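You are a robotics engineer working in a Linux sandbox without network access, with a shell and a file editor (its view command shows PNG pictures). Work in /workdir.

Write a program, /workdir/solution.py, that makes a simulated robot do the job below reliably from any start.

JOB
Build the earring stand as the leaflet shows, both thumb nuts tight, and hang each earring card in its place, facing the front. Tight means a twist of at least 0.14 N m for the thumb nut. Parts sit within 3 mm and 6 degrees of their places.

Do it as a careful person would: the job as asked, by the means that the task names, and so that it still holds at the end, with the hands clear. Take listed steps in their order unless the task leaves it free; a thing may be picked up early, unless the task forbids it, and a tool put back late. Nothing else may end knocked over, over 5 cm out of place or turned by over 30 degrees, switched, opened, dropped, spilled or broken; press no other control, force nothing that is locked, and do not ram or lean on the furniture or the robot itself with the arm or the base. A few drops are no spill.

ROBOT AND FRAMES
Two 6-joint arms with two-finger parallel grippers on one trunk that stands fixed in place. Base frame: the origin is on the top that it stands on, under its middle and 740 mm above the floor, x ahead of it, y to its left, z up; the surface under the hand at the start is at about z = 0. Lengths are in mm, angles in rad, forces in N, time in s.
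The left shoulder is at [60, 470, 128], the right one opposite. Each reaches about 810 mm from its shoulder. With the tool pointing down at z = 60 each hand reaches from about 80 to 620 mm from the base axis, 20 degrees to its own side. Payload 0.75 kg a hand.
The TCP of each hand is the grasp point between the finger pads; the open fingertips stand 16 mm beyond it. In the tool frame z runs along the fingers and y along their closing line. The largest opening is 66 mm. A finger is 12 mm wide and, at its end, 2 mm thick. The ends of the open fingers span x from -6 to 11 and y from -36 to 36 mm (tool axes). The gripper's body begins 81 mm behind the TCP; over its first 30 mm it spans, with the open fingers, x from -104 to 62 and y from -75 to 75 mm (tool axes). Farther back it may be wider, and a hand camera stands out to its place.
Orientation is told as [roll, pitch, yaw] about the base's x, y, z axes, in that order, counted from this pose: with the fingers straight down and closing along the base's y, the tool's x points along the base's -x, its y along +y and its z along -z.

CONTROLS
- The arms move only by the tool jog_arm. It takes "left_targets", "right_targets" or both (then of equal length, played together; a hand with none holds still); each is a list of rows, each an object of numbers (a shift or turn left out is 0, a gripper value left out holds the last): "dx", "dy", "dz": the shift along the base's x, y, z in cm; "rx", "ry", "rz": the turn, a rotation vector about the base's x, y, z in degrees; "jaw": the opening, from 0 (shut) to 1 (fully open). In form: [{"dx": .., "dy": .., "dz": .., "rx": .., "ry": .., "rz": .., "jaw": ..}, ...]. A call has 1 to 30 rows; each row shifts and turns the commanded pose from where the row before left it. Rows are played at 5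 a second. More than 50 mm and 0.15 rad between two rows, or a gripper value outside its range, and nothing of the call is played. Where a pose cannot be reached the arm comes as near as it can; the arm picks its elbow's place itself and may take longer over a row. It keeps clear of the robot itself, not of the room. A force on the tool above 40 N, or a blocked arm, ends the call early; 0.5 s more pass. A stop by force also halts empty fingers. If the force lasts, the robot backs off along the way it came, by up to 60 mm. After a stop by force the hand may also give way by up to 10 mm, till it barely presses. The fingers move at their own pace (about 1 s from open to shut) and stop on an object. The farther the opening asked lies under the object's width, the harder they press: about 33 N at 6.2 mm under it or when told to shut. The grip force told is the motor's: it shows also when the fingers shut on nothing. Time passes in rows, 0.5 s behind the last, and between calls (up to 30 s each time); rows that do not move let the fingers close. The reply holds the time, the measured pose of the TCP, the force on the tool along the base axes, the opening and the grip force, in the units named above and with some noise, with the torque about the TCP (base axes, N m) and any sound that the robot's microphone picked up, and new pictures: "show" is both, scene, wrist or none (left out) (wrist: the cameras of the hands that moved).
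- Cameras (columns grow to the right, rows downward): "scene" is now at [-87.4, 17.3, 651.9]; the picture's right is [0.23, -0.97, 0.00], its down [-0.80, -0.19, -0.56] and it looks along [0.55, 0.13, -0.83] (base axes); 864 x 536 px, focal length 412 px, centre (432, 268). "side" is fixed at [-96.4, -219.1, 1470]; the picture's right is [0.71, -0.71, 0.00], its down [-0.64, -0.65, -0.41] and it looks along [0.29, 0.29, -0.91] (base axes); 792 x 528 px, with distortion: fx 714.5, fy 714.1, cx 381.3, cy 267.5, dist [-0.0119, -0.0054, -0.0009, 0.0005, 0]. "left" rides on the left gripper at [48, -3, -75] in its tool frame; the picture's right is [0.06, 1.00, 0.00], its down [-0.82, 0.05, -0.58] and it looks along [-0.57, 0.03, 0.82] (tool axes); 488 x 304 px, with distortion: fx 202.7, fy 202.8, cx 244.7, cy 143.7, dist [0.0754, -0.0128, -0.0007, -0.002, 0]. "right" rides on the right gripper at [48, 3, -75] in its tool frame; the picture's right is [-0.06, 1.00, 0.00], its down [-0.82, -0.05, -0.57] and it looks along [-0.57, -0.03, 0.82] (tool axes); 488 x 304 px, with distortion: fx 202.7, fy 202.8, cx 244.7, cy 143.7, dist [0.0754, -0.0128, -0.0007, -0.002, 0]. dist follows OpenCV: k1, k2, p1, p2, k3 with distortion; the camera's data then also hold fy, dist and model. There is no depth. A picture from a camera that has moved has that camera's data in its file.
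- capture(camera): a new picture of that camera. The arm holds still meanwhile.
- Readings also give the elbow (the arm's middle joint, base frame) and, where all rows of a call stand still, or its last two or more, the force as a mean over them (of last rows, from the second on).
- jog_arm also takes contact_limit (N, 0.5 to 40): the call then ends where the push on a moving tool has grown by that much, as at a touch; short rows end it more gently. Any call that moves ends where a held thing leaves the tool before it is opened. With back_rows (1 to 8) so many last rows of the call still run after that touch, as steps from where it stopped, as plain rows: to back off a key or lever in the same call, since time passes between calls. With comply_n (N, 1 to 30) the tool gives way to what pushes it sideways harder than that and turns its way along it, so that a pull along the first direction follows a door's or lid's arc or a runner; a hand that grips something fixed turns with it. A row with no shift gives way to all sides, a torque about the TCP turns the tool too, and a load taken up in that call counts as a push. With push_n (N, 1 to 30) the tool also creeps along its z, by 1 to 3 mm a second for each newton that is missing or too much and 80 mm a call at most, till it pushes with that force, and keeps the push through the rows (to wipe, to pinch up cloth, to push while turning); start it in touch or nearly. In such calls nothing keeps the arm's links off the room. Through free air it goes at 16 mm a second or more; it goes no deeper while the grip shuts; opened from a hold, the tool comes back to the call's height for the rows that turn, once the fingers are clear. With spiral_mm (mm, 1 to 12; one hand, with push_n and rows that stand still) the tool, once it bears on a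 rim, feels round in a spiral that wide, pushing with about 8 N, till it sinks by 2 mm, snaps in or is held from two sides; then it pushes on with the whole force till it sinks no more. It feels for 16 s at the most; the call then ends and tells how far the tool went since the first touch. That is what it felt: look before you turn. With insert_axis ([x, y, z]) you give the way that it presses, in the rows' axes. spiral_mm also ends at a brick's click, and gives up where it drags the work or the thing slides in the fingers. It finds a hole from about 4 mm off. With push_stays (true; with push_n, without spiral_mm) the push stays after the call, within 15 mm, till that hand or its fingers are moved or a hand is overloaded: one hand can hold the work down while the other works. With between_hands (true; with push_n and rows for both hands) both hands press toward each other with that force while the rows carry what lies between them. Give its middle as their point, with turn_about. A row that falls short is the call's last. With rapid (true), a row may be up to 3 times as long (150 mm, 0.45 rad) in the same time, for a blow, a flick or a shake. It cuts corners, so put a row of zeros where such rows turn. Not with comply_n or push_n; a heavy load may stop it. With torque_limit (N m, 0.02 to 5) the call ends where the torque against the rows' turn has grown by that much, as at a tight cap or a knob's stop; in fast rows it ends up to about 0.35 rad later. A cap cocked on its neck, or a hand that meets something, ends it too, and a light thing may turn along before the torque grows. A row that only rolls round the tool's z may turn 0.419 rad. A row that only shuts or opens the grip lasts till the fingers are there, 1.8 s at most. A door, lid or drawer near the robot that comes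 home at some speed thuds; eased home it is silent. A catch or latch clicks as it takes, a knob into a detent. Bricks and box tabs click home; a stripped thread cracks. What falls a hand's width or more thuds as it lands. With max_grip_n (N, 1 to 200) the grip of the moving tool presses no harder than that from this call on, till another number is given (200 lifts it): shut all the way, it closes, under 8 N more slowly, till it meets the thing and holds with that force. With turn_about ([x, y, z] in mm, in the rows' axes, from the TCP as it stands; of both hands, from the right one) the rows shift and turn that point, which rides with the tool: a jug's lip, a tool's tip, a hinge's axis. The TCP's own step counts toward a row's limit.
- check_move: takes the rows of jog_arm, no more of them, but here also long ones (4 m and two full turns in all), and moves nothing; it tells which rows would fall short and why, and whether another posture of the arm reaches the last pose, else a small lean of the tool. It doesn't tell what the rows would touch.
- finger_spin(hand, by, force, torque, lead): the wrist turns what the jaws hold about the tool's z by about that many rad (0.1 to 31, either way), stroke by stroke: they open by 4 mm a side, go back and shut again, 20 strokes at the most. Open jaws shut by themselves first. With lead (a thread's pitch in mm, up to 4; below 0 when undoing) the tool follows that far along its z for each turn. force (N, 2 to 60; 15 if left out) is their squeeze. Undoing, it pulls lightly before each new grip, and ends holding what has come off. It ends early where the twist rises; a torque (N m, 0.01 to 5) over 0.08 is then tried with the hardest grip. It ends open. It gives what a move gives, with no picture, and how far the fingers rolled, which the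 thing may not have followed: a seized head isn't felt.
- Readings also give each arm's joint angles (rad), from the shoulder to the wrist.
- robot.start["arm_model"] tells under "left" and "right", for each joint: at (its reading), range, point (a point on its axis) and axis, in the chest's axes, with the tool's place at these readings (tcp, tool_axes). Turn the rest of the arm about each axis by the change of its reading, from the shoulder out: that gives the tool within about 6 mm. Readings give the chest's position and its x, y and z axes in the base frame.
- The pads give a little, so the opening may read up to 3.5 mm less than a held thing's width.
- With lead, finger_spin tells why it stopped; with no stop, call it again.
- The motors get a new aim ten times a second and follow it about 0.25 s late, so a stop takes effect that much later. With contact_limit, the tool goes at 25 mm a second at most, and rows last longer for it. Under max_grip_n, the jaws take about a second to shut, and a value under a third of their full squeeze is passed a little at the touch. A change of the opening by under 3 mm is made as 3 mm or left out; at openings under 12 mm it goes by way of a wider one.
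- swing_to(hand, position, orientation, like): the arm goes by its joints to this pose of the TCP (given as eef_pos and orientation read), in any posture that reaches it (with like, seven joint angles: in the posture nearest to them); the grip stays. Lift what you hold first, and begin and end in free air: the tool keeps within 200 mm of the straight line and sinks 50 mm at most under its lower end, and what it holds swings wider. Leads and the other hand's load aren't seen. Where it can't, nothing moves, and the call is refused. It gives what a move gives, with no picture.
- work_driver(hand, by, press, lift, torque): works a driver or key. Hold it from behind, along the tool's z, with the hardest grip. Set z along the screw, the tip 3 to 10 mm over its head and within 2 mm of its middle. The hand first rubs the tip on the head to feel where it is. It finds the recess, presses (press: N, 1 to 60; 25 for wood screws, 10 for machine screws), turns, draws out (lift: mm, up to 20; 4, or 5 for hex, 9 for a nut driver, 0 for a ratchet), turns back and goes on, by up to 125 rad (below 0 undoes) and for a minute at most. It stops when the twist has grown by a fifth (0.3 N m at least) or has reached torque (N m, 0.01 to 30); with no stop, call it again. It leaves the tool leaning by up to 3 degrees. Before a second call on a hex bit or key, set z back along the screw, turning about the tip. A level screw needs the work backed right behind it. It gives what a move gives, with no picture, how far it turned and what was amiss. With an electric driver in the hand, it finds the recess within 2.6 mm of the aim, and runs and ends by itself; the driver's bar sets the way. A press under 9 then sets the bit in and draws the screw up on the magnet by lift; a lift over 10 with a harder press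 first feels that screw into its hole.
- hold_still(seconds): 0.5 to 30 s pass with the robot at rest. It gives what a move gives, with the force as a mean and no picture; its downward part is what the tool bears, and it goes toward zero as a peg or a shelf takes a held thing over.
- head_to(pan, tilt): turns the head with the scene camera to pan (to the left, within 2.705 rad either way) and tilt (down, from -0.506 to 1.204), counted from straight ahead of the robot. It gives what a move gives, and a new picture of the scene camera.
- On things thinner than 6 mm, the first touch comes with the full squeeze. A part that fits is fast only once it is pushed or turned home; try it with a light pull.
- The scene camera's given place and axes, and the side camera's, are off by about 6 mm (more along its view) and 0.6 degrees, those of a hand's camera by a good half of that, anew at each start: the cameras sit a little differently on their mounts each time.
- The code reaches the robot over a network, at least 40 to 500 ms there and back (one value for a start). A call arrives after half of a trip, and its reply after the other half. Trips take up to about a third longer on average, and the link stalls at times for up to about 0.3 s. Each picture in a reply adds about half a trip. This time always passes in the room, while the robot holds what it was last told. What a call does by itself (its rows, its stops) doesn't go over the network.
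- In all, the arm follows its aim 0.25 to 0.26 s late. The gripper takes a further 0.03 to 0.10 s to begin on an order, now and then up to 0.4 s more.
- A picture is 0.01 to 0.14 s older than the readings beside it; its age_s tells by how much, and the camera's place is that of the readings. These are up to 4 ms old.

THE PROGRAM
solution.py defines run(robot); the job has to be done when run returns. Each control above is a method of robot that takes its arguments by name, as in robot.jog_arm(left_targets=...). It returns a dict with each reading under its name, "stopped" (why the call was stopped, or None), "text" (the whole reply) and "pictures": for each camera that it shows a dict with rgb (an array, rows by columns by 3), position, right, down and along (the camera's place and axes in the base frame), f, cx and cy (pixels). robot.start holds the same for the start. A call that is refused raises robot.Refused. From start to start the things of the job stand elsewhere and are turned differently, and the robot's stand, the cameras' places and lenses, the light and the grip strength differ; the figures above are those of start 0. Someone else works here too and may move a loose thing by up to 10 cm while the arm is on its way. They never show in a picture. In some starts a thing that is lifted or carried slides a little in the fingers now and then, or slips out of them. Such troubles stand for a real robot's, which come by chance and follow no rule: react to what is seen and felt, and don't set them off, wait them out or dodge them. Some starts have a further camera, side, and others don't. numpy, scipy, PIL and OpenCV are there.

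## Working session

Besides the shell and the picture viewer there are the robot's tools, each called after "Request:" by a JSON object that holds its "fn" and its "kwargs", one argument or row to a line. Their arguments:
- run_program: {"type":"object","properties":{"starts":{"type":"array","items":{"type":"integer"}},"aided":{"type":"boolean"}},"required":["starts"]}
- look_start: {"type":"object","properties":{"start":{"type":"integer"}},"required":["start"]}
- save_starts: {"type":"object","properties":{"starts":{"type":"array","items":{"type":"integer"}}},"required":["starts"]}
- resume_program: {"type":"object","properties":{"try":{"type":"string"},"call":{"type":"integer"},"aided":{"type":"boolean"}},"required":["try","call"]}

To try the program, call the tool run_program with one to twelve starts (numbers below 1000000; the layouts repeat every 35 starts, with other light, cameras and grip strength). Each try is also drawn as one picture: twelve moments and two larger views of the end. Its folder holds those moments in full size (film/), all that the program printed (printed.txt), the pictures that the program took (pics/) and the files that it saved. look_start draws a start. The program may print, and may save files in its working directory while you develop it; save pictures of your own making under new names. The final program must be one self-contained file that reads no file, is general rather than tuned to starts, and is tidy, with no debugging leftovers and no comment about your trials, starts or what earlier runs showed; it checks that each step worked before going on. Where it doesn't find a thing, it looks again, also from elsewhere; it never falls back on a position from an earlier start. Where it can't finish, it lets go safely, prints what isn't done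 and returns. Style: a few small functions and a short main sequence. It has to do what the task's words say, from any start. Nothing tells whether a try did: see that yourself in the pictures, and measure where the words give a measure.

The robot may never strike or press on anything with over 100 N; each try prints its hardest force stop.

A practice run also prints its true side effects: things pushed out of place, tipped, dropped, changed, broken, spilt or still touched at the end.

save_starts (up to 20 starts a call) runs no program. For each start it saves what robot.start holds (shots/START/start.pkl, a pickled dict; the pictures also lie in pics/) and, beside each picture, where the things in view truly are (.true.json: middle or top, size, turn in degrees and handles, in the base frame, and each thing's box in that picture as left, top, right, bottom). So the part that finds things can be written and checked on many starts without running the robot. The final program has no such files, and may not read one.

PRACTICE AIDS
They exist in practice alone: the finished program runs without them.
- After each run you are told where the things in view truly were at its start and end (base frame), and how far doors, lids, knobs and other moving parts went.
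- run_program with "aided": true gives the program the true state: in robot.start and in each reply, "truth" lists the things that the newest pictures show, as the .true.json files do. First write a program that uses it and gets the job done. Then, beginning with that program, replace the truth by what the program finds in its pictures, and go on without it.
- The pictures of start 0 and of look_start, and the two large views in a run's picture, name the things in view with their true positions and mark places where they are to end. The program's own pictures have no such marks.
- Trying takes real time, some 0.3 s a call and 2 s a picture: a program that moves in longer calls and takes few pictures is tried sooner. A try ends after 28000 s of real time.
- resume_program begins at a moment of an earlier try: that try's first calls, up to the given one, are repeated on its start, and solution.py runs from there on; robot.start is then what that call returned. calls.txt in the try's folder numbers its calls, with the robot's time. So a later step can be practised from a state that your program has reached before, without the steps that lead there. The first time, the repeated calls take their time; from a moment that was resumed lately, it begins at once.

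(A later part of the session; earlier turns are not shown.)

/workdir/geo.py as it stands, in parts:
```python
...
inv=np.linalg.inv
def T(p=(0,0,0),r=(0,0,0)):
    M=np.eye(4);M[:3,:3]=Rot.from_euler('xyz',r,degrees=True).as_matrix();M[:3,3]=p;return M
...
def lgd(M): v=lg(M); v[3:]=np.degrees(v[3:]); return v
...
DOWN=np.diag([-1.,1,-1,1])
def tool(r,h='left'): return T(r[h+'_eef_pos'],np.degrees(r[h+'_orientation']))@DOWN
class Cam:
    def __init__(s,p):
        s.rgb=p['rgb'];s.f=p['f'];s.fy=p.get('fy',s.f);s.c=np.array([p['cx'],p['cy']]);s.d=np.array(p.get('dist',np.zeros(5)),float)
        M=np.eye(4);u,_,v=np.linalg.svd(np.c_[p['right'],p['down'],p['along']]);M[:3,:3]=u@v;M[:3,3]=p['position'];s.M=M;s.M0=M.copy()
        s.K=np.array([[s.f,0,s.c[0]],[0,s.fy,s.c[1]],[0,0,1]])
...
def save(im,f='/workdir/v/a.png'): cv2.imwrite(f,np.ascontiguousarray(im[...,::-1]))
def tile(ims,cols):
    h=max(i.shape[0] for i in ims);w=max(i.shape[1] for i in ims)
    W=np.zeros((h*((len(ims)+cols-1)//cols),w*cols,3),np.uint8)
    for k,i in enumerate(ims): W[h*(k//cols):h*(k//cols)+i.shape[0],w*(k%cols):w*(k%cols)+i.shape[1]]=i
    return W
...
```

View /workdir/v/a.png

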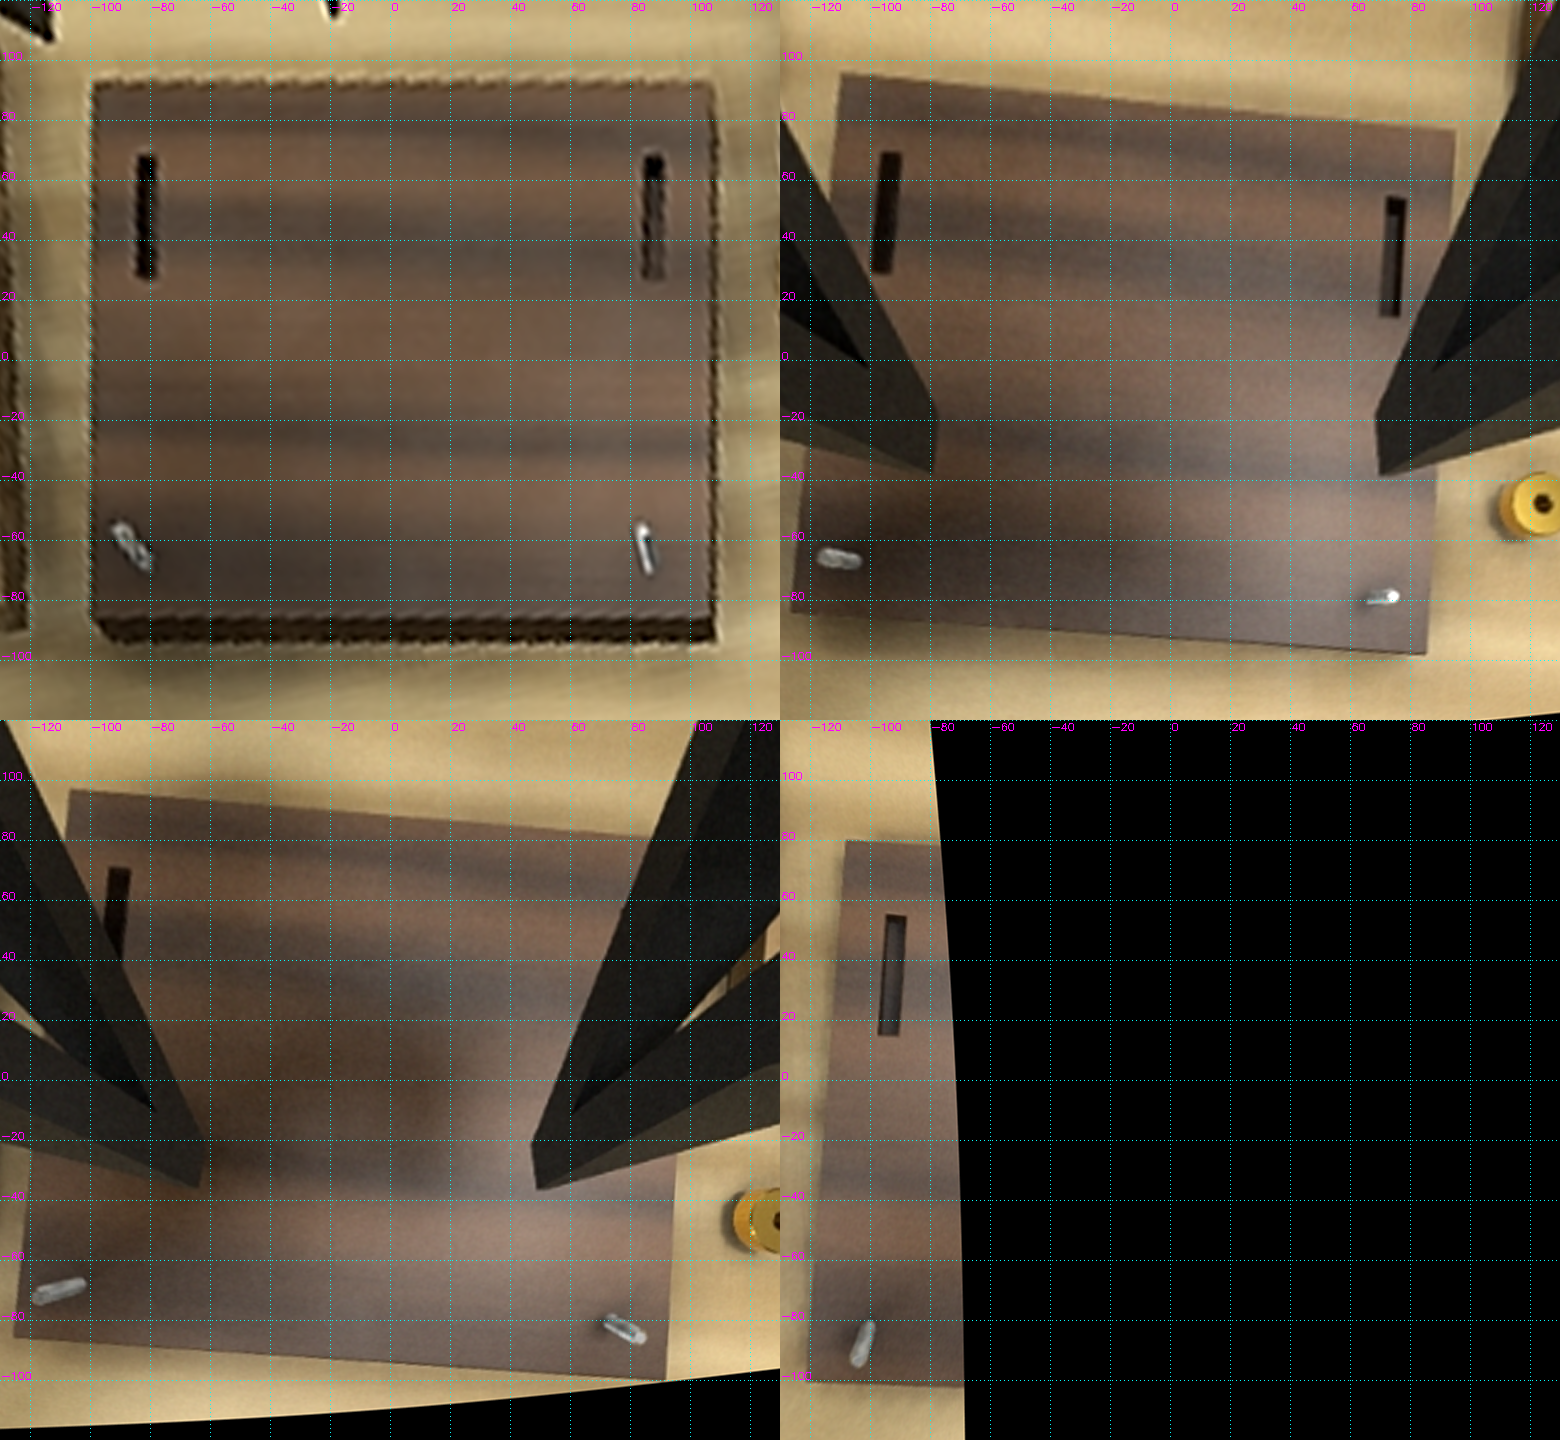

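```bash
cd /workdir; mkdir -p src; cat > src/a_geom.py <<'E'
import cv2
import numpy as np
from numpy.linalg import inv, norm
from scipy.spatial.transform import Rotation


# ---------------------------------------------------------------- poses (4x4, mm)

def pose(at=(0, 0, 0), rpy=(0, 0, 0)):
    m = np.eye(4)
    m[:3, :3] = Rotation.from_euler("xyz", rpy, degrees=True).as_matrix()
    m[:3, 3] = at
    return m


def from_vec(v):
    m = np.eye(4)
    m[:3, :3] = Rotation.from_rotvec(v[3:]).as_matrix()
    m[:3, 3] = v[:3]
    return m


def to_vec(m):
    return np.r_[m[:3, 3], Rotation.from_matrix(m[:3, :3]).as_rotvec()]


def place(m, points):
    return np.asarray(points, float) @ m[:3, :3].T + m[:3, 3]


def adjoint(m):
    """Carries a small motion (shift, turn) from the frame m into its parent frame."""
    r = m[:3, :3]
    return np.block([[r, np.cross(m[:3, 3], r.T).T], [np.zeros((3, 3)), r]])


def spread(mm, deg):
    """Covariance of a small motion with these standard deviations."""
    return np.diag(np.r_[np.broadcast_to(mm, 3), np.radians(np.broadcast_to(deg, 3))] ** 2)


def moved(cov, m):
    return adjoint(m) @ cov @ adjoint(m).T


def unit(v):
    return v / np.maximum(norm(v, axis=-1, keepdims=True), 1e-9)


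# ---------------------------------------------------------------- shapes

class Shape:
    """Flat faces (corners, normal, colour) and edges (two ends, the normals of both sides)."""

    def __init__(self, faces=(), edges=()):
        self.faces, self.edges = list(faces), list(edges)

    def __add__(self, other):
        return Shape(self.faces + other.faces, self.edges + other.edges)

    def at(self, m):
        r = m[:3, :3]
        return Shape([(place(m, p), r @ n, c) for p, n, c in self.faces],
                     [np.r_[place(m, e[:2]), e[2:] @ r.T] for e in self.edges])


def loft(lower, upper, colour):
    """The solid between two flat outlines with matching corners."""
    a, b = np.array(lower, float), np.array(upper, float)
    up = unit(np.cross(a, np.roll(a, -1, 0)).sum(0))
    if up @ (b - a).sum(0) < 0:
        a, b, up = a[::-1], b[::-1], -up
    a2, b2 = np.roll(a, -1, 0), np.roll(b, -1, 0)
    out = unit(np.cross(b2 - a, b - a2))
    faces, edges = [(a, -up, colour), (b, up, colour)], []
    for i, n in enumerate(out):
        faces.append((np.array([a[i], a2[i], b2[i], b[i]]), n, colour))
        edges += [np.array([a[i], a2[i], n, -up]), np.array([b[i], b2[i], n, up]),
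                  np.array([a[i], b[i], n, out[i - 1]])]
    return Shape(faces, edges)


def plate(outline, axis, lo, hi, colour):
    return loft(np.insert(np.array(outline, float), axis, lo, 1),
                np.insert(np.array(outline, float), axis, hi, 1), colour)


def rectangle(x0, x1, y0, y1):
    return [(x0, y0), (x1, y0), (x1, y1), (x0, y1)]


def circle(x, y, r, n=16):
    t = np.arange(n) * 2 * np.pi / n
    return np.c_[x + r * np.cos(t), y + r * np.sin(t)]


def box(x0, x1, y0, y1, z0, z1, colour):
    return plate(rectangle(x0, x1, y0, y1), 2, z0, z1, colour)


def patch(outline, z, colour):
    """A hole or mark in a level face."""
    p, up = np.insert(np.array(outline, float), 2, z + 0.05, 1), np.array([0, 0, 1.])
    return Shape([(p, up, colour)], [np.array([a, b, up, 0 * up]) for a, b in zip(p, np.roll(p, -1, 0))])


E
cat > src/c_view.py <<'E'
# ---------------------------------------------------------------- pictures

class View:
    """A picture without lens distortion, in which shapes can be drawn and fitted."""

    def __init__(self, picture):
        self.focal = np.array([picture["f"], picture.get("fy", picture["f"])])
        self.centre = np.array([picture["cx"], picture["cy"]])
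        k = np.diag([*self.focal, 1.])
        k[:2, 2] = self.centre
        self.size = np.array(picture["rgb"].shape[1::-1])
        maps = cv2.initUndistortRectifyMap(k, np.array(picture.get("dist", np.zeros(5)), float), None, k,
                                           tuple(self.size), cv2.CV_32FC1)
        self.rgb = cv2.remap(picture["rgb"], *maps, cv2.INTER_CUBIC, borderMode=cv2.BORDER_REPLICATE)
        self.valid = ((maps[0] > 2) & (maps[0] < self.size[0] - 3) & (maps[1] > 2) & (maps[1] < self.size[1] - 3))
        self.log = np.log(self.rgb.astype(np.float32) + 18)
        u, _, v = np.linalg.svd(np.c_[picture["right"], picture["down"], picture["along"]])
        self.pose = np.eye(4)
        self.pose[:3, :3], self.pose[:3, 3] = u @ v, picture["position"]

    def pixels(self, points):
        return points[..., :2] / np.maximum(points[..., 2:], 1e-3) * self.focal + self.centre

    def rays(self, uv):
        xy = (np.asarray(uv, float) - self.centre) / self.focal
        return np.concatenate([xy, np.ones_like(xy[..., :1])], -1)

    def sample(self, image, uv):
        uv = uv.astype(np.float32)
        return cv2.remap(image, uv[..., 0], uv[..., 1], cv2.INTER_LINEAR, borderMode=cv2.BORDER_REPLICATE)

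    def lookup(self, image, uv):
        u, v = np.moveaxis(np.clip(np.rint(uv), 0, self.size - 1).astype(int), -1, 0)
        return image[v, u]

    def draw(self, bodies):
        """For (shape, pose in the camera frame) pairs: the face seen in each pixel, and for each
        face its body, its plane (dotted with a ray it gives 1 / depth) and its expected log colour."""
        w, h = self.size
        face, near = np.zeros((h, w), int), np.zeros((h, w), np.float32)
        body, planes, colours = [-1], [np.zeros(3)], [TABLE]
        xs, ys = (np.arange(w) - self.centre[0]) / self.focal[0], (np.arange(h) - self.centre[1]) / self.focal[1]
        for k, (shape, m) in enumerate(bodies):
            for corners, normal, colour in shape.faces:
                n = m[:3, :3] @ normal
                corners = place(m, corners)
                offset = n @ corners[0]
                if offset > -1e-3 or corners[:, 2].max() < NEAR:
                    continue
                uv = self.pixels(clip_near(corners))
                (x0, y0), (x1, y1) = np.clip([uv.min(0), uv.max(0) + 2], 0, self.size).astype(int)
                if x1 <= x0 or y1 <= y0:
                    continue
                inside = np.zeros((y1 - y0, x1 - x0), np.uint8)
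                cv2.fillPoly(inside, [np.rint((uv - (x0, y0)) * 16).astype(np.int32)], 1, shift=4)
                plane = n / offset
                here = plane[0] * xs[x0:x1] + plane[1] * ys[y0:y1, None] + plane[2]
                here = np.minimum(here, 1 / max(corners[:, 2].min(), NEAR))
                front = (inside > 0) & (here > near[y0:y1, x0:x1])
                near[y0:y1, x0:x1][front], face[y0:y1, x0:x1][front] = here[front], len(body)
                body.append(k)
                planes.append(plane)
                colours.append(np.array(colour) * (0.62 + 0.38 * (self.pose[2, :3] @ n)))
        return face, np.array(body), np.array(planes), np.log(np.array(colours) + 18)

    def edge_points(self, shape, m, drawing, step=5.):
        """Points on the shape's visible edges, with their direction in the picture and expected contrast."""
        face, body, planes, colours = drawing
        e = np.array(shape.edges)
        eye = inv(m)[:3, 3] - e[:, 0]
        front = np.einsum("eij,ej->ei", e[:, 2:], eye) > 0
        crease = (e[:, 2] * e[:, 3]).sum(1) < 0.87
        e = e[front.any(1) & (crease | ~front.all(1))]
        count = np.ceil(norm(e[:, 1] - e[:, 0], axis=1) / 0.5).astype(int)
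        which = np.repeat(np.arange(len(e)), count)
        share = np.concatenate([(np.arange(n) + 0.5) / n for n in count])[:, None]
        along = e[which, 1] - e[which, 0]
        points = e[which, 0] + share * along
        q = place(m, points)
        uv = self.pixels(q)
        run = self.pixels(place(m, points + along / count[which, None])) - uv
        seen = (q[:, 2] > NEAR) & self.lookup(self.valid, uv)
        length = np.cumsum(norm(run, axis=1) * seen) // step
        keep = np.flatnonzero(seen & (np.diff(length, prepend=0) > 0))
        points, q, uv, tangent = points[keep], q[keep], uv[keep], unit(run[keep])
        normal = tangent[:, ::-1] * (-1, 1)
        sides = [self.lookup(face, uv + s * 1.6 * normal) for s in (-1, 1)]
        hidden = (planes[self.lookup(face, uv)] * q).sum(1) > 1.02
        hidden &= np.any([(planes[s] * q).sum(1) > 1.02 for s in sides], 0)
        alike = (norm(planes[sides[0]] - planes[sides[1]], axis=1) < 1e-6) & (
            colours[sides[0]] == colours[sides[1]]).all(1)
        masked = cv2.dilate((colours[:, 0] < np.log(MASK[0] + 18.5))[face].astype(np.uint8), np.ones((7, 7)))
        ok = ~hidden & ~alike & (self.lookup(masked, uv) == 0)
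        return points[ok], normal[ok], (colours[sides[1]] - colours[sides[0]])[ok]

    def edge_strength(self, uv, normal, contrast, reach):
        """Across each point, in half pixels: how strongly the picture steps as expected (0 to 1)."""
        across = np.arange(-2 * reach - 1, 2 * reach + 2)[None, :, None] / 2 * normal[:, None]
        tangent = normal[:, None, ::-1] * (1, -1)
        strip = np.mean([self.sample(self.log, uv[:, None] + across + t * tangent) for t in range(-2, 3)], 0)
        step = strip[:, 2:] - strip[:, :-2]
        size = norm(step, axis=2)
        agree = np.einsum("nkc,nc->nk", step, unit(contrast)) / np.maximum(size, 1e-6)
        sure = np.clip(norm(contrast, axis=1, keepdims=True) / 0.5 - 0.3, 0, 0.8)
        size = size * np.where(agree > -0.2, 1, 1 - sure)
        left, mid, right = size[:, :-2], size[:, 1:-1], size[:, 2:]
        peak = np.pad((mid >= left) & (mid > right), ((0, 0), (1, 1)))
        fine = np.pad(0.5 * (left - right) / np.minimum(left - 2 * mid + right, -1e-6), ((0, 0), (1, 1)))
        strength = peak * size ** 2 / (size ** 2 + 0.07 ** 2) * np.where(agree > -0.2, 1, 1 - sure)
        return strength, (np.arange(size.shape[1]) + np.clip(fine, -1, 1)) / 2 - reach

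    def slopes(self, m, points, normal):
        """Pixels that each point moves across its edge for a small motion of its body."""
        q = place(m, points)
        g = normal * self.focal / q[:, 2:]
        g = np.c_[g, -(g * q[:, :2]).sum(1) / q[:, 2]] @ m[:3, :3]
        return np.c_[g, np.cross(points, g)]


def clip_near(corners):
    if corners[:, 2].min() >= NEAR:
        return corners
    out = []
    for a, b in zip(corners, np.roll(corners, -1, 0)):
        if a[2] >= NEAR:
            out.append(a)
        if (a[2] >= NEAR) != (b[2] >= NEAR):
            out.append(a + (b - a) * (NEAR - a[2]) / (b[2] - a[2]))
    return np.array(out)


def best_motion(strength, where, slopes, cov, offset, search):
    """The small motion that brings most points onto edges; with search, sought over the whole of cov."""
    reach = (strength.shape[1] - 1) / 4
    rows, weight = np.arange(len(slopes)), inv(cov)

    def polish(x, widths):
        for width in widths:
            fit = strength * np.exp(-0.5 * ((where - (slopes @ x)[:, None]) / width) ** 2)
            k = fit.argmax(1)
            w = fit[rows, k] / (fit[rows, k] + 0.2) * 0.6 / width ** 2
            information = slopes.T @ (slopes * w[:, None])
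            x = np.linalg.solve(information + weight, slopes.T @ (w * where[rows, k]) - weight @ offset)
        return fit[rows, k].sum() - (x + offset) @ weight @ (x + offset), x, information, fit[rows, k]

    starts = [np.zeros(6)]
    if search:
        rng, root, grid = np.random.default_rng(0), np.linalg.cholesky(cov), np.arange(strength.shape[1]) / 2
        tries = rng.normal(size=(3000, 6)) * 1.2
        for width, scatter in ((3., 0.4), (1.8, 0.15), (1.2, 0.)):
            kernel = np.exp(-0.5 * ((grid[:, None] - grid) / width) ** 2)
            soft = np.pad(np.tanh(strength @ kernel), ((0, 0), (1, 1))).astype(np.float32)
            soft[:, 1:-1] -= 0.5 * soft[:, 1:-1].mean(1, keepdims=True)
            k = np.clip(np.rint(((tries @ root.T - offset) @ slopes.T + reach) * 2) + 1, 0, soft.shape[1] - 1)
            best = tries[np.argsort((tries ** 2).sum(1) - soft[rows, k.astype(int)].sum(1))[:30]]
            tries = np.repeat(best, 60, 0) + rng.normal(size=(1800, 6)) * scatter
        starts += list(best[::2] @ root.T - offset)
    return max((polish(x, (2, 1.5, 1, 1, 0.8, 0.8)) for x in starts), key=lambda result: result[0])[1:]


class Fit:
    """Moves a shape from its guessed pose in the camera frame onto the edges in a view.
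    cov is the doubt of the guess, in the shape's frame; others are bodies that may hide it."""

    def __init__(self, view, shape, guess, cov, others=(), search=True):
        self.pose, self.cov, self.information = guess, cov, np.zeros((6, 6))
        self.count, self.share = 0, 0.
        for wide in (search, False, False):
            if wide or self.count == 0 or norm(slopes @ x) > 0.7 * np.sqrt(self.count):
                drawing = view.draw([(shape, self.pose), *others])
                points, normal, contrast = view.edge_points(shape, self.pose, drawing)
            self.count = len(points)
            if self.count < 8:
                self.share = 0.
                return
            slopes = view.slopes(self.pose, points, normal)
            doubt = np.sqrt(((slopes @ cov) * slopes).sum(1))
            reach = int(np.clip(3 * np.percentile(doubt, 90), 5, 45)) if wide else 5
            strength, where = view.edge_strength(view.pixels(place(self.pose, points)), normal, contrast, reach)
            x, self.information, match = best_motion(strength, where, slopes, cov,
                                                     to_vec(inv(guess) @ self.pose), wide)
            self.pose = self.pose @ from_vec(x)
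        self.points, self.match, self.share = points, match, match.mean()
        self.cov = inv(self.information + inv(cov))


E
cat > src/b_parts.py <<'E'
NEAR = 12
TABLE, WALNUT, BIRCH, STEEL, HOLE, MASK = (200, 170, 110), (100, 72, 62), (200, 165, 105), (150, 150, 150), (30, 22, 18), (4, 4, 4)
TOP = 15
BASE = box(-104, 104, -90, 90, 0, TOP, WALNUT)
for _x in (-85, 85):
    BASE += patch(rectangle(_x - 3.4, _x + 3.4, 24.6, 65.4), TOP, HOLE) + plate(circle(_x, -70, 2.5), 2, TOP, 35, STEEL)

def fingers(w):
    s = Shape()
    for k in (-1, 1):
        r = lambda x0, x1, y0, y1, z: [(x, k * (y + w / 2), z) for x, y in rectangle(x0, x1, y0, y1)]
        s += loft(r(-8, 12, -1, 4, 17), r(-22, 22, -1, 32, -45), MASK)
    return s

E
cat > dev.py <<'E'
import glob,pickle,sys,os,time
for _f in sorted(glob.glob('/workdir/src/[a-z]_*.py')): exec(compile(open(_f).read(),_f,'exec'))
from geo import save,tile,grid,lgd,tool,Cam,rectify
def overlay(v,bodies,s=2,crop=None,fits=(),rot=True,gain=1.3):
    im=cv2.resize(np.clip(v.rgb*gain,0,255).astype(np.uint8),None,fx=s,fy=s,interpolation=cv2.INTER_CUBIC)
    d=v.draw(bodies)
    cols=[(0,255,255),(255,0,255),(255,255,255),(255,255,0)]
    for k,(sh,m) in enumerate(bodies):
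        if not sh.edges: continue
        if sh.faces and tuple(sh.faces[0][2])==MASK:
            mk=cv2.resize((d[1][d[0]]==k).astype(np.uint8),None,fx=s,fy=s,interpolation=0); im[(mk>0)&(cv2.erode(mk,np.ones((3,3)))==0)]=(255,128,0); continue
        p,n,c=v.edge_points(sh,m,d,step=2.5 if s<4 else 1.5)
        for u in v.pixels(place(m,p)):
            x,y=np.rint((u+.5)*s-.5).astype(int)
            if 0<=x<im.shape[1] and 0<=y<im.shape[0]: im[y,x]=cols[k%4]
    for f in fits:
        if f.share>0:
            for u,q in zip(v.pixels(place(f.pose,f.points)),f.match):
                if q<.25: cv2.circle(im,tuple(np.rint((u+.5)*s-.5).astype(int).tolist()),1,(255,0,0),-1)
    if rot and v.size[0]==488: im=im[::-1,::-1]
    if crop: im=im[crop[1]*s:crop[3]*s,crop[0]*s:crop[2]*s]
    return im
E
python3 - <<'E'
from dev import *
L=pickle.load(open('runs/004_start0/log.pkl','rb'))
B=pose((346,212,0),(0,0,-90))
ims=[]
for i in [0,1,2,3,4,5,6,7,10,11,12,14,16]:
    r=L[i];v=View(r['pictures']['left']);Tl=tool(r)
    Bc=Tl@pose((0,0,0),(0,0,4))@inv(Tl)@v.pose
    g=inv(Bc)@B
    F=(fingers(r['left_grip_width']),inv(v.pose)@Tl)
    cov=moved(spread(5,2.5),inv(B)@Tl)
    t=time.time();f=Fit(v,BASE,g,cov,[F]);t=time.time()-t
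    C=B@inv(f.pose)
    print(i,f.count,round(f.share,2),lgd(inv(Tl)@C@inv(v.pose)@Tl),np.sqrt(np.diag(moved(f.cov,inv(Tl)@B)))*[1,1,1,57,57,57],round(t,2))
    ims.append(overlay(v,[(BASE,f.pose),F],fits=[f]))
save(tile([ims[i] for i in (1,3,6,10)],2))
E
```

```text
0 110 0.65 [-4.11 -4.59 -0.58  4.59 -0.5  -2.27] [1.6  2.63 0.69 0.6  0.41 0.19] 0.05
1 121 0.81 [  2.11 -10.21   1.18   3.08  -2.    -3.41] [0.58 1.21 0.56 0.36 0.25 0.16] 0.03
2 145 0.82 [ 0.7  -8.79  4.08  2.68 -2.51 -3.33] [0.29 0.63 0.23 0.23 0.16 0.1 ] 0.04
3 191 0.78 [ 3.02 -8.62  4.13  3.24 -4.24 -2.97] [0.11 0.44 0.65 0.37 0.21 0.09] 0.06
4 88 0.92 [-1.56 -6.24  3.08  1.45 -1.86 -3.74] [0.95 0.66 0.8  0.73 1.05 0.49] 0.03
5 86 0.3 [ 1.32 -4.88  3.06  2.22  0.67  2.67] [1.18 0.79 1.04 1.   1.38 0.48] 0.02
6 177 0.75 [  1.21 -13.45 -10.05   2.74   2.23  -3.38] [0.21 0.4  0.82 0.43 0.31 0.08] 0.05
7 151 0.83 [  7.69 -12.06   1.77   3.84  -2.31  -3.09] [0.93 1.78 1.34 0.81 0.46 0.15] 0.05
10 107 0.8 [  2.66 -10.82  -0.4    3.43  -1.29  -3.16] [2.22 1.28 1.66 0.43 0.57 0.23] 0.03
11 104 0.85 [ 3.65 -4.52 -0.45  1.87  3.27 -3.7 ] [1.32 1.46 0.65 0.62 0.74 0.14] 0.03
12 127 0.88 [ 3.8  -3.93  3.23  2.43  2.48 -3.56] [0.78 0.74 0.35 0.39 0.56 0.24] 0.04
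14 88 0.76 [ 1.51 -3.16 -1.65  1.79 -0.95 -2.59] [3.52 1.42 3.42 0.55 0.72 0.31] 0.03
16 89 0.7 [ 7.65 -2.66 -0.13  2.15 -0.82 -2.52] [3.26 1.77 3.81 0.61 0.61 0.32] 0.04
```

View /workdir/v/a.png

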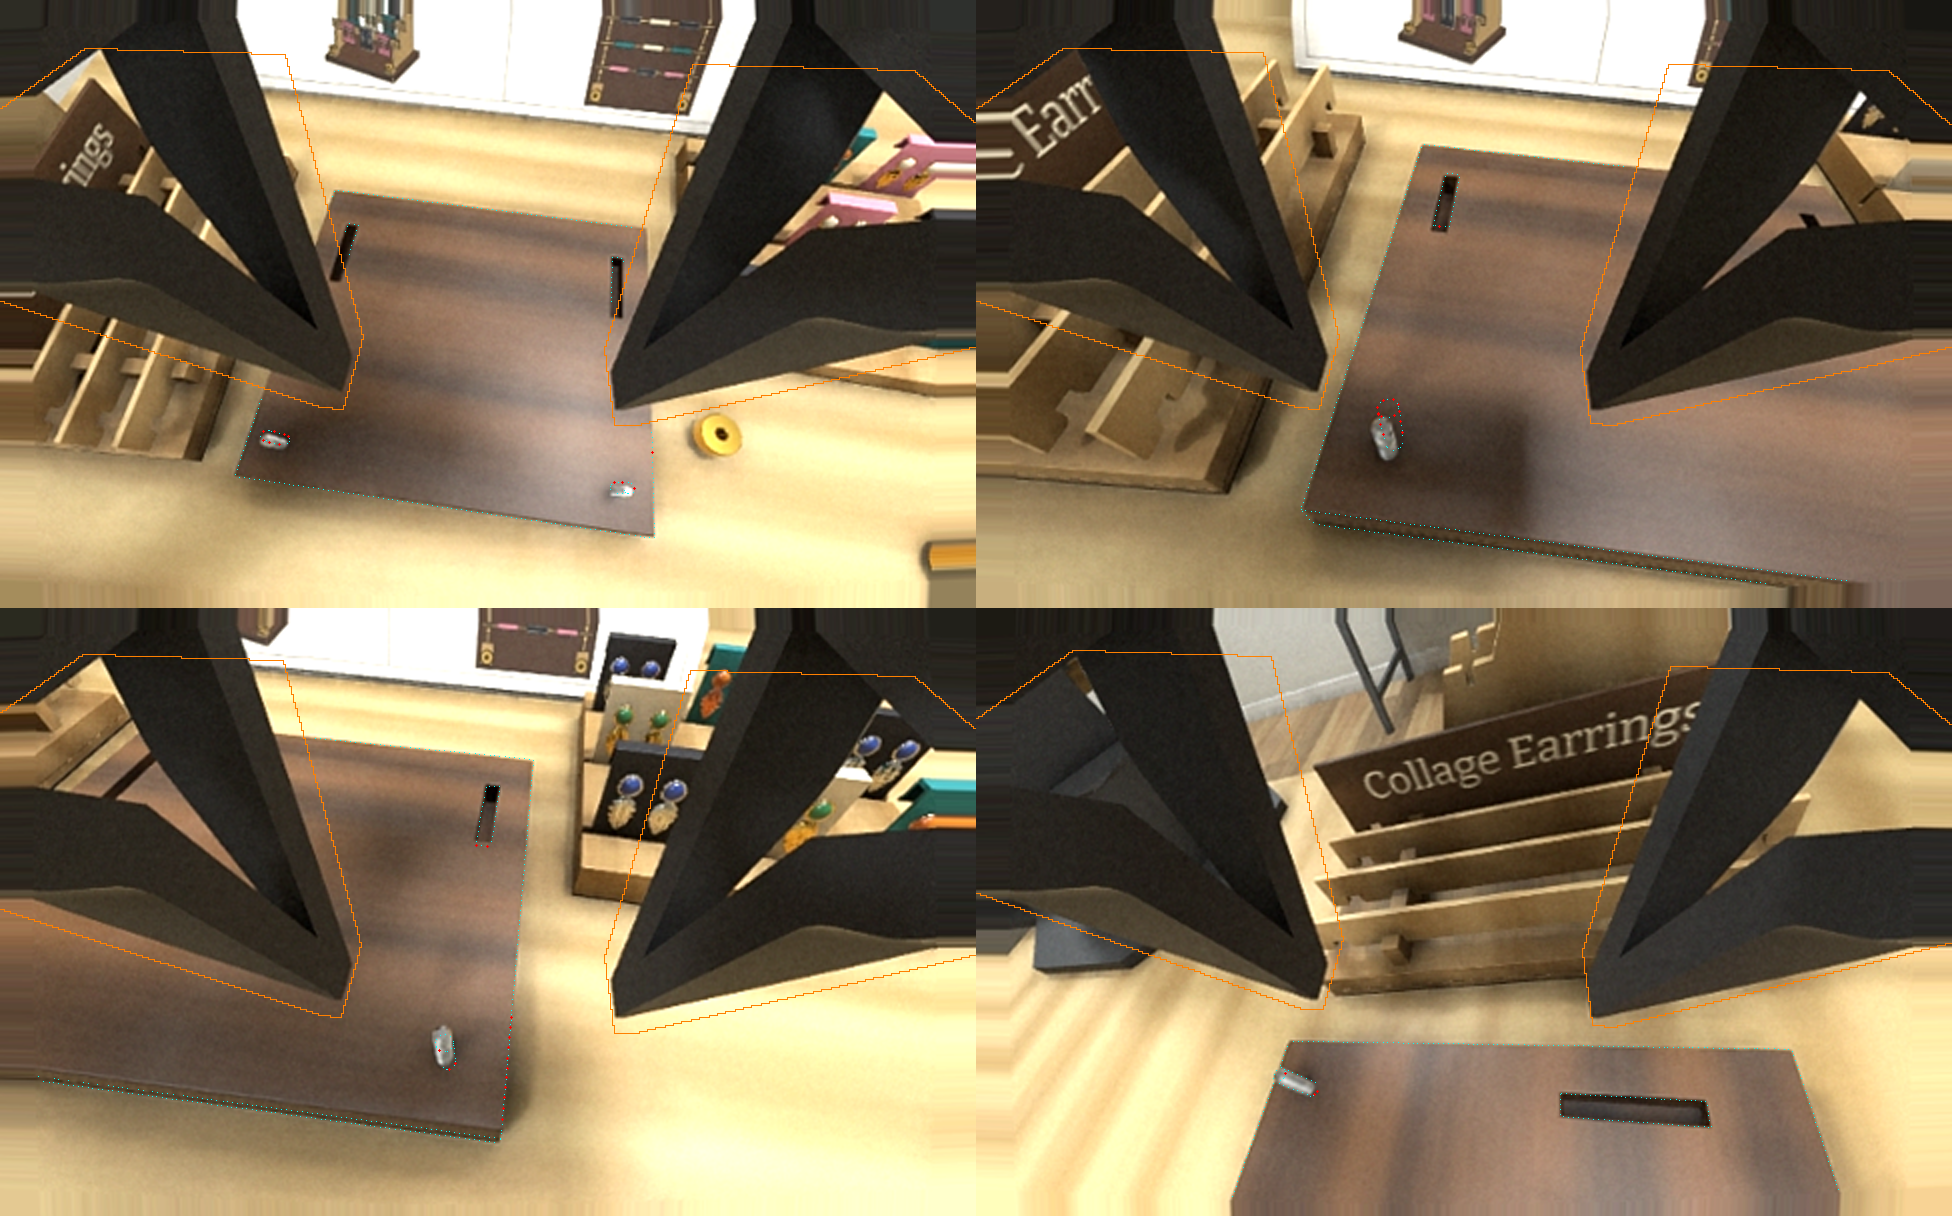

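```bash
cd /workdir; cat > exlib.py <<'E'
import numpy as np, pickle, os, time, sys
sys.path.insert(0,'/workdir')
from geo import *
LOG=[]
def rows(dp,dr,jaw=None,step=35,astep=0.12):
    n=int(max(1,np.ceil(np.linalg.norm(dp)/step),np.ceil(np.linalg.norm(dr)/astep)))
    d=np.r_[dp/10,np.degrees(dr)]/n
    row=dict(zip(['dx','dy','dz','rx','ry','rz'],map(float,d)))
    if jaw is not None: row['jaw']=jaw
    return [dict(row) for _ in range(n)]
class A:
    def __init__(s,robot,h): s.rb=robot;s.h=h;s.r=robot.start;s.c=tool(s.r,h)
    def go(s,p,rpy=None,show='wrist',jaw=None,tag='',still=3,**kw):
        M=p if rpy is None else T(p,rpy)@DOWN
        rw=rows(M[:3,3]-s.c[:3,3],Rot.from_matrix(M[:3,:3]@s.c[:3,:3].T).as_rotvec(),jaw)
        while rw:
            last=len(rw)<=24
            s.r=s.rb.jog_arm(**{s.h+'_targets':rw[:24]+([{}]*still if last else [])},**({'show':show} if last and show else {}),**kw)
            rw=rw[24:]
        s.c=M;Q=tool(s.r,s.h)
        print(len(LOG),tag,s.h,M[:3,3],'err',Q[:3,3]-M[:3,3],lgd(Q@inv(M))[3:],s.r[s.h+'_force'],s.r[s.h+'_grip_width'],s.r['stopped'])
        s.r['cmd']=M;s.r['tag']=tag;LOG.append(s.r);return s.r
def aim(target,dist,az,el,off=20):
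    "tool pose: camera at dist from target, looking along azimuth az, el below horizontal"
    R=(T((0,0,0),(0,0,az))@T((0,0,0),(0,-(90-off-el),0))@DOWN)
    d=np.array([np.cos(np.radians(az))*np.cos(np.radians(el)),np.sin(np.radians(az))*np.cos(np.radians(el)),-np.sin(np.radians(el))])
    R[:3,3]=np.array(target)-d*dist-R[:3,:3]@[48,0,-75];return R
def done(): pickle.dump(LOG,open('log.pkl','wb'))
E
cat > solution.py <<'E'
import sys; sys.path.insert(0,'/workdir')
from exlib import *
def run(robot):
    L,R=A(robot,'left'),A(robot,'right')
    L.go([380,230,300],[0,-35,0],None)
    for j in (1,.75,.5,.25,.1,0,1): L.go([380,230,300],[0,-35,0],jaw=j,tag='finger',still=6)
    for az,el,d in [(0,90,230),(0,65,250),(0,50,230),(45,70,230),(90,80,230),(90,55,240),(45,70,260),(0,80,280),(-45,70,230),(-90,80,230),(-135,75,230),(-180,80,230),(-135,60,260),(-90,60,280),(-45,80,300)]:
        L.go(aim((346,212,15),d,az,el,15),tag='base')
    L.go([350,480,300],[0,0,-90],None)
    L.go(aim((361,500,80),260,-90,70,15),tag='rack')
    L.go(aim((361,518,80),230,-90,45,15),tag='side')
    L.go(aim((361,518,80),200,-90,25,15),tag='side')
    L.go(aim((330,518,60),150,-90,25,18),tag='side')
    L.go(aim((410,518,130),140,-90,20,20),tag='side')
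    L.go(aim((361,518,80),230,-90,45,15),None,None)
    L.go([350,480,300],[0,0,-90],None)
    L.go([300,100,200],[0,0,0],None,jaw=.3)
    R.go([300,-300,300],[0,0,0],None)
    R.go(aim((300,100,260),230,90,10,22),tag='see')
    R.go(aim((300,100,220),150,90,10,22),tag='see')
    L.go([300,100,200],[0,0,90],'both',tag='see');LOG.append(robot.capture(camera='right'))
    R.go(aim((300,100,260),260,90,10,22),tag='see')
    R.go([300,-300,300],[0,0,0],None)
    L.go([350,250,150],[0,0,0],None)
    for k in range(8): L.go([351+k,250,150],[0,0,0],None,still=1)
    for k in range(10): L.go([357-k,250,150],[0,0,0],None,still=1)
    print(robot.hold_still(seconds=2)['text'])
    done()
E
```

```text
(no output)
```

Request:
{"fn": "run_program", "kwargs": {
  "starts": [0]
}}

```text
start 0: the program ran to its end; ended at 123 s after 59 calls; force stops 0; side effects: none; picture: runs/005_start0/film.png
truly, at the start (base frame, mm): earring stand base middle [346.0, 212.0, 18.0], turned -90.0 degrees; stepped side middle [361.0, 518.0, 84.0], turned -87.0 degrees; stepped side middle [363.0, 478.0, 84.0], turned -87.0 degrees; card rail middle [360.0, 364.0, 32.0], turned 3.0 degrees; card rail middle [359.0, 390.0, 32.0], turned 3.0 degrees; card rail middle [358.0, 416.0, 32.0], turned 3.0 degrees; stall sign middle [357.0, 441.0, 45.0], turned 3.0 degrees; earring card middle [436.0, 3.0, 31.0], turned -93.0 degrees; earring card middle [383.0, 62.0, 31.0], turned -93.0 degrees; earring card middle [489.0, -56.0, 31.0], turned -93.0 degrees; earring card middle [378.0, -50.0, 31.0], turned -93.0 degrees; earring card middle [439.0, 59.0, 31.0], turned -93.0 degrees; earring card middle [492.0, 0.0, 31.0], turned -93.0 degrees; earring card middle [433.0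, -53.0, 31.0], turned -93.0 degrees; earring card middle [380.0, 6.0, 31.0], turned -93.0 degrees; earring card middle [495.0, 56.0, 31.0], turned -93.0 degrees
truly, at the end (base frame, mm): earring stand base middle [346.0, 212.0, 18.0], turned -90.0 degrees; stepped side middle [361.0, 518.0, 84.0], turned -87.0 degrees; stepped side middle [363.0, 478.0, 84.0], turned -87.0 degrees; card rail middle [360.0, 364.0, 32.0], turned 3.0 degrees; card rail middle [359.0, 390.0, 32.0], turned 3.0 degrees; card rail middle [358.0, 416.0, 32.0], turned 3.0 degrees; stall sign middle [357.0, 441.0, 45.0], turned 3.0 degrees; earring card middle [436.0, 3.0, 31.0], turned -93.0 degrees; earring card middle [383.0, 62.0, 31.0], turned -93.0 degrees; earring card middle [489.0, -56.0, 31.0], turned -93.0 degrees; earring card middle [378.0, -50.0, 31.0], turned -93.0 degrees; earring card middle [439.0, 59.0, 31.0], turned -93.0 degrees; earring card middle [492.0, 0.0, 31.0], turned -93.0 degrees; earring card middle [433.0, -53.0, 31.0], turned -93.0 degrees; earring card middle [380.0, 6.0, 31.0], turned -93.0 degrees; earring card middle [495.0, 56.0, 31.0], turned -93.0 degrees
.  -3.6] [0.51 0.23 0.51] [1.8, -1.9, -0.5] 19.5 None
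40  left [351. 250. 150.] err [-1.9  1.1 -3.4] [0.51 0.29 0.51] [1.7, -0.9, 0.2] 19.5 None
41  left [352. 250. 150.] err [-2.8  1.3 -3.3] [0.51 0.29 0.51] [0.4, -0.3, -0.6] 19.5 None
42  left [353. 250. 150.] err [-2.9  1.8 -3.4] [0.51 0.23 0.51] [-0.6, 0.2, 0.3] 19.5 None
43  left [354. 250. 150.] err [-3.6  2.  -3.3] [0.51 0.23 0.51] [-0.9, 0.2, -0.3] 19.5 None
44  left [355. 250. 150.] err [-4.4  2.1 -3.1] [0.51 0.23 0.51] [-1.1, 0.6, -0.9] 19.5 None
45  left [356. 250. 150.] err [-4.7  3.  -2.9] [0.4  0.23 0.51] [-1.4, -0.5, -1.7] 19.5 None
46  left [357. 250. 150.] err [-5.   2.7 -2. ] [0.4  0.12 0.4 ] [-1.0, 1.4, -0.7] 19.5 None
47  left [358. 250. 150.] err [-4.1  2.8 -0.7] [0.29 0.   0.4 ] [-1.7, 2.2, -1.2] 19.5 None
48  left [357. 250. 150.] err [-3.   2.8 -0.7] [0.29 0.   0.4 ] [-1.3, 0.0, -0.5] 19.5 None
49  left [356. 250. 150.] err [-1.9  2.8 -0.6] [0.17 0.   0.4 ] [-1.2, 0.5, -0.4] 19.5 None
50  left [355. 250. 150.] err [-0.8  2.8 -0.6] [0.17 0.   0.4 ] [-1.1, -0.1, 0.4] 19.5 None
51  left [354. 250. 150.] err [ 0.1  2.9 -0.6] [0.17 0.   0.4 ] [0.2, -0.5, 0.1] 19.5 None
52  left [353. 250. 150.] err [ 1.   2.9 -0.7] [0.17 0.   0.4 ] [2.0, -0.7, 0.8] 19.5 None
53  left [352. 250. 150.] err [ 0.7  3.3 -1.8] [0.4  0.12 0.4 ] [1.7, -0.7, 0.2] 19.5 None
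54  left [351. 250. 150.] err [ 1.6  3.3 -1.9] [0.4  0.23 0.4 ] [1.6, -1.3, 1.0] 19.5 None
55  left [350. 250. 150.] err [ 1.6  2.8 -2.6] [0.4  0.23 0.4 ] [2.1, 0.1, 0.4] 19.5 None
56  left [349. 250. 150.] err [ 1.3  3.3 -2.7] [0.4  0.23 0.4 ] [2.1, -0.7, 0.1] 19.5 None
57  left [348. 250. 150.] err [ 1.2  3.  -3.4] [0.51 0.29 0.4 ] [2.4, -1.2, -0.3] 19.5 None
time: 123.2
left_eef_pos: [348.9, 253.0, 146.6]
left_orientation: [0.009, 0.005, 0.007]
left_force: [1.3, -1.2, 0.4]
left_mean force: [2.06, -1.27, 0.41]
left_torque: [0.05, 0.03, 0.0]
left_grip_width: 19.5
left_finger_force: 0.0
left_joint angles: [0.646, 0.047, 0.0, 1.789, -0.003, 1.316, 0.653]
left_elbow: [119.1, 426.0, 425.2]
right_eef_pos: [299.6, -300.8, 302.6]
right_orientation: [-0.014, -0.005, 0.005]
right_force: [0.1, -1.1, -0.9]
right_mean force: [-0.3, -0.22, -0.21]
right_torque: [-0.02, 0.03, 0.0]
right_grip_width: 65.9
right_finger_force: 0.1
right_joint angles: [0.625, -0.188, 0.0, 1.529, -0.014, 1.806, 0.614]
right_elbow: [61.9, -469.1, 434.1]
chest position: [-0.1, 0.1, 128.0]
chest axes: [[1.0, 0.0, 0.0], [0.0, 1.0, 0.0], [0.0, 0.0, 1.0]]
head pan, tilt: [0.234, 0.972]
```

```bash
cd /workdir; cut -c1-130 runs/005_start0/printed.txt | sed -n 9,39p; python3 - <<'E'
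from geo import *
L=pickle.load(open('runs/005_start0/log.pkl','rb'))
ims=[]
for i in [25,26,27,28,33,34,36,37,3,5,6,24]:
    p=L[i]['pictures']; c='right' if 'right' in p else 'left'
    if c in p: ims.append(p[c]['rgb'][::-1,::-1])
    else: print(i,'none')
save(tile(ims,4))
E
```

```text
8 base left [372.95 212.   160.13] err [-3.35  0.7  -2.23] [0.5  0.01 0.15] [-2.4, 1.3, -1.0] 65.9 None
9 base left [300.64 212.   176.05] err [ 1.26  1.3  -3.55] [ 0.56  0.2  -0.13] [2.4, -2.4, 0.2] 65.9 None
10 base left [273.36 212.   143.5 ] err [ 0.84  2.   -1.8 ] [ 0.62  0.07 -0.23] [1.0, -2.0, 0.4] 65.9 None
11 base left [328.81 194.81 160.6 ] err [-3.51  2.59 -2.9 ] [ 1.36 -0.24 -0.63] [-1.9, 1.9, -1.7] 65.9 None
12 base left [346.   213.34 162.61] err [-0.8  -0.84 -6.21] [ 2.08  0.68 -0.55] [1.2, -2.0, 0.3] 65.9 None
13 base left [346.   145.1  157.54] err [-0.8   4.9  -4.54] [ 1.49  0.53 -0.42] [-1.2, 3.1, 0.2] 65.9 None
14 base left [321.55 187.55 188.79] err [ 0.05 -0.85 -5.89] [ 1.69  0.   -0.08] [1.7, -1.1, 1.6] 65.9 None
15 base left [338.66 212.   211.85] err [-3.16  1.3  -4.25] [0.63 0.1  0.17] [-1.1, 1.1, -1.6] 65.9 None
16 base left [328.81 229.19 160.6 ] err [-1.61  0.51 -2.9 ] [-0.07  0.66  0.15] [2.5, -0.8, 0.7] 65.9 None
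17 base left [346.   210.66 162.61] err [-2.8   5.14 -2.01] [-0.19  1.31  0.62] [-1.5, 1.9, -0.6] 65.9 None
18 base left [354.15 220.15 162.16] err [-1.25  0.05 -5.36] [0.68 1.99 0.23] [1.6, -1.4, 0.3] 65.9 None
19 base left [344.66 212.   162.61] err [ 0.44  2.   -5.01] [1.59 2.14 0.72] [1.2, -1.6, 0.0] 65.9 None
20 base left [391.41 257.41 180.15] err [-4.01  2.59 -2.25] [ 0.31  1.87 -0.42] [-1.5, 1.9, -0.7] 65.9 None
21 base left [346.   286.22 197.47] err [ 0.1   1.68 -2.87] [-0.41  1.44 -0.4 ] [2.6, -1.0, 0.3] 65.9 None
22 base left [338.35 219.65 231.54] err [-1.65  3.95 -1.74] [-0.13  0.6  -0.05] [-1.9, 1.4, -1.2] 65.9 None
23  left [350. 480. 300.] err [-0.3  1.  -3.1] [-0.58  2.17  0.49] [-0.3, -0.3, -1.3] 65.9 None
24 rack left [361.   534.57 253.79] err [-0.5   0.23  4.41] [-0.73  0.79  0.54] [0.5, -0.1, 0.6] 65.9 None
25 side left [361.   601.57 201.68] err [-2.5  -0.77 -0.68] [-1.41  1.51  0.28] [-1.7, -0.5, -1.4] 65.9 None
26 side left [361.   610.95 153.08] err [0.1  0.55 2.32] [-0.48  0.77 -0.13] [0.7, -0.4, 0.3] 65.9 None
27 side left [330.   566.36 107.35] err [-0.3   1.04  0.35] [-1.62  1.78  0.17] [0.8, 1.8, -1.5] 65.9 None
28 side left [410.   561.25 166.44] err [-2.4  -0.55  1.26] [-1.12  1.12 -0.18] [-1.8, -1.2, -0.5] 65.9 None
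29  left [361.   601.57 201.68] err [ 1.1   0.33 -1.78] [-1.92  1.56 -0.27] [2.2, 1.6, 0.2] 65.9 None
30  left [350. 480. 300.] err [ 1.7  1.9 -2.8] [-1.2   2.06  0.08] [-1.3, 0.6, -0.9] 65.9 None
31  left [300. 100. 200.] err [-1.7  2.8 -4. ] [ 0.92 -0.17  0.12] [-0.9, 1.3, 0.1] 19.5 None
32  right [ 300. -300.  300.] err [-1.1 -2.2 -0.7] [-1.03 -0.11 -0.12] [-1.3, -1.7, -1.9] 65.9 None
33 see right [300.   -37.47 300.9 ] err [-0.9  -3.13 -5.5 ] [-0.28  1.01 -0.51] [-2.0, -1.6, -0.7] 65.9 None
34 see right [300.    41.32 247.01] err [ 0.6  -3.32 -4.91] [-0.47  0.71 -0.25] [-1.2, -3.1, 0.3] 65.9 None
35 see left [300. 100. 200.] err [-1.5  3.4 -2.4] [ 2.01  0.4  -0.21] [-0.6, 1.7, -0.2] 19.5 None
37 see right [300.   -67.01 306.11] err [ 1.6   2.41 -4.41] [-0.06  0.88 -0.18] [2.1, 0.8, 0.8] 65.9 None
38  right [ 300. -300.  300.] err [-1.6 -1.   1.2] [-0.92 -0.12  0.4 ] [-2.3, -0.7, -0.4] 65.9 None
39  left [350. 250. 150.] err [-1.2  0.  -3.6] [0.51 0.23 0.51] [1.8, -1.9, -0.5] 19.5 None
```

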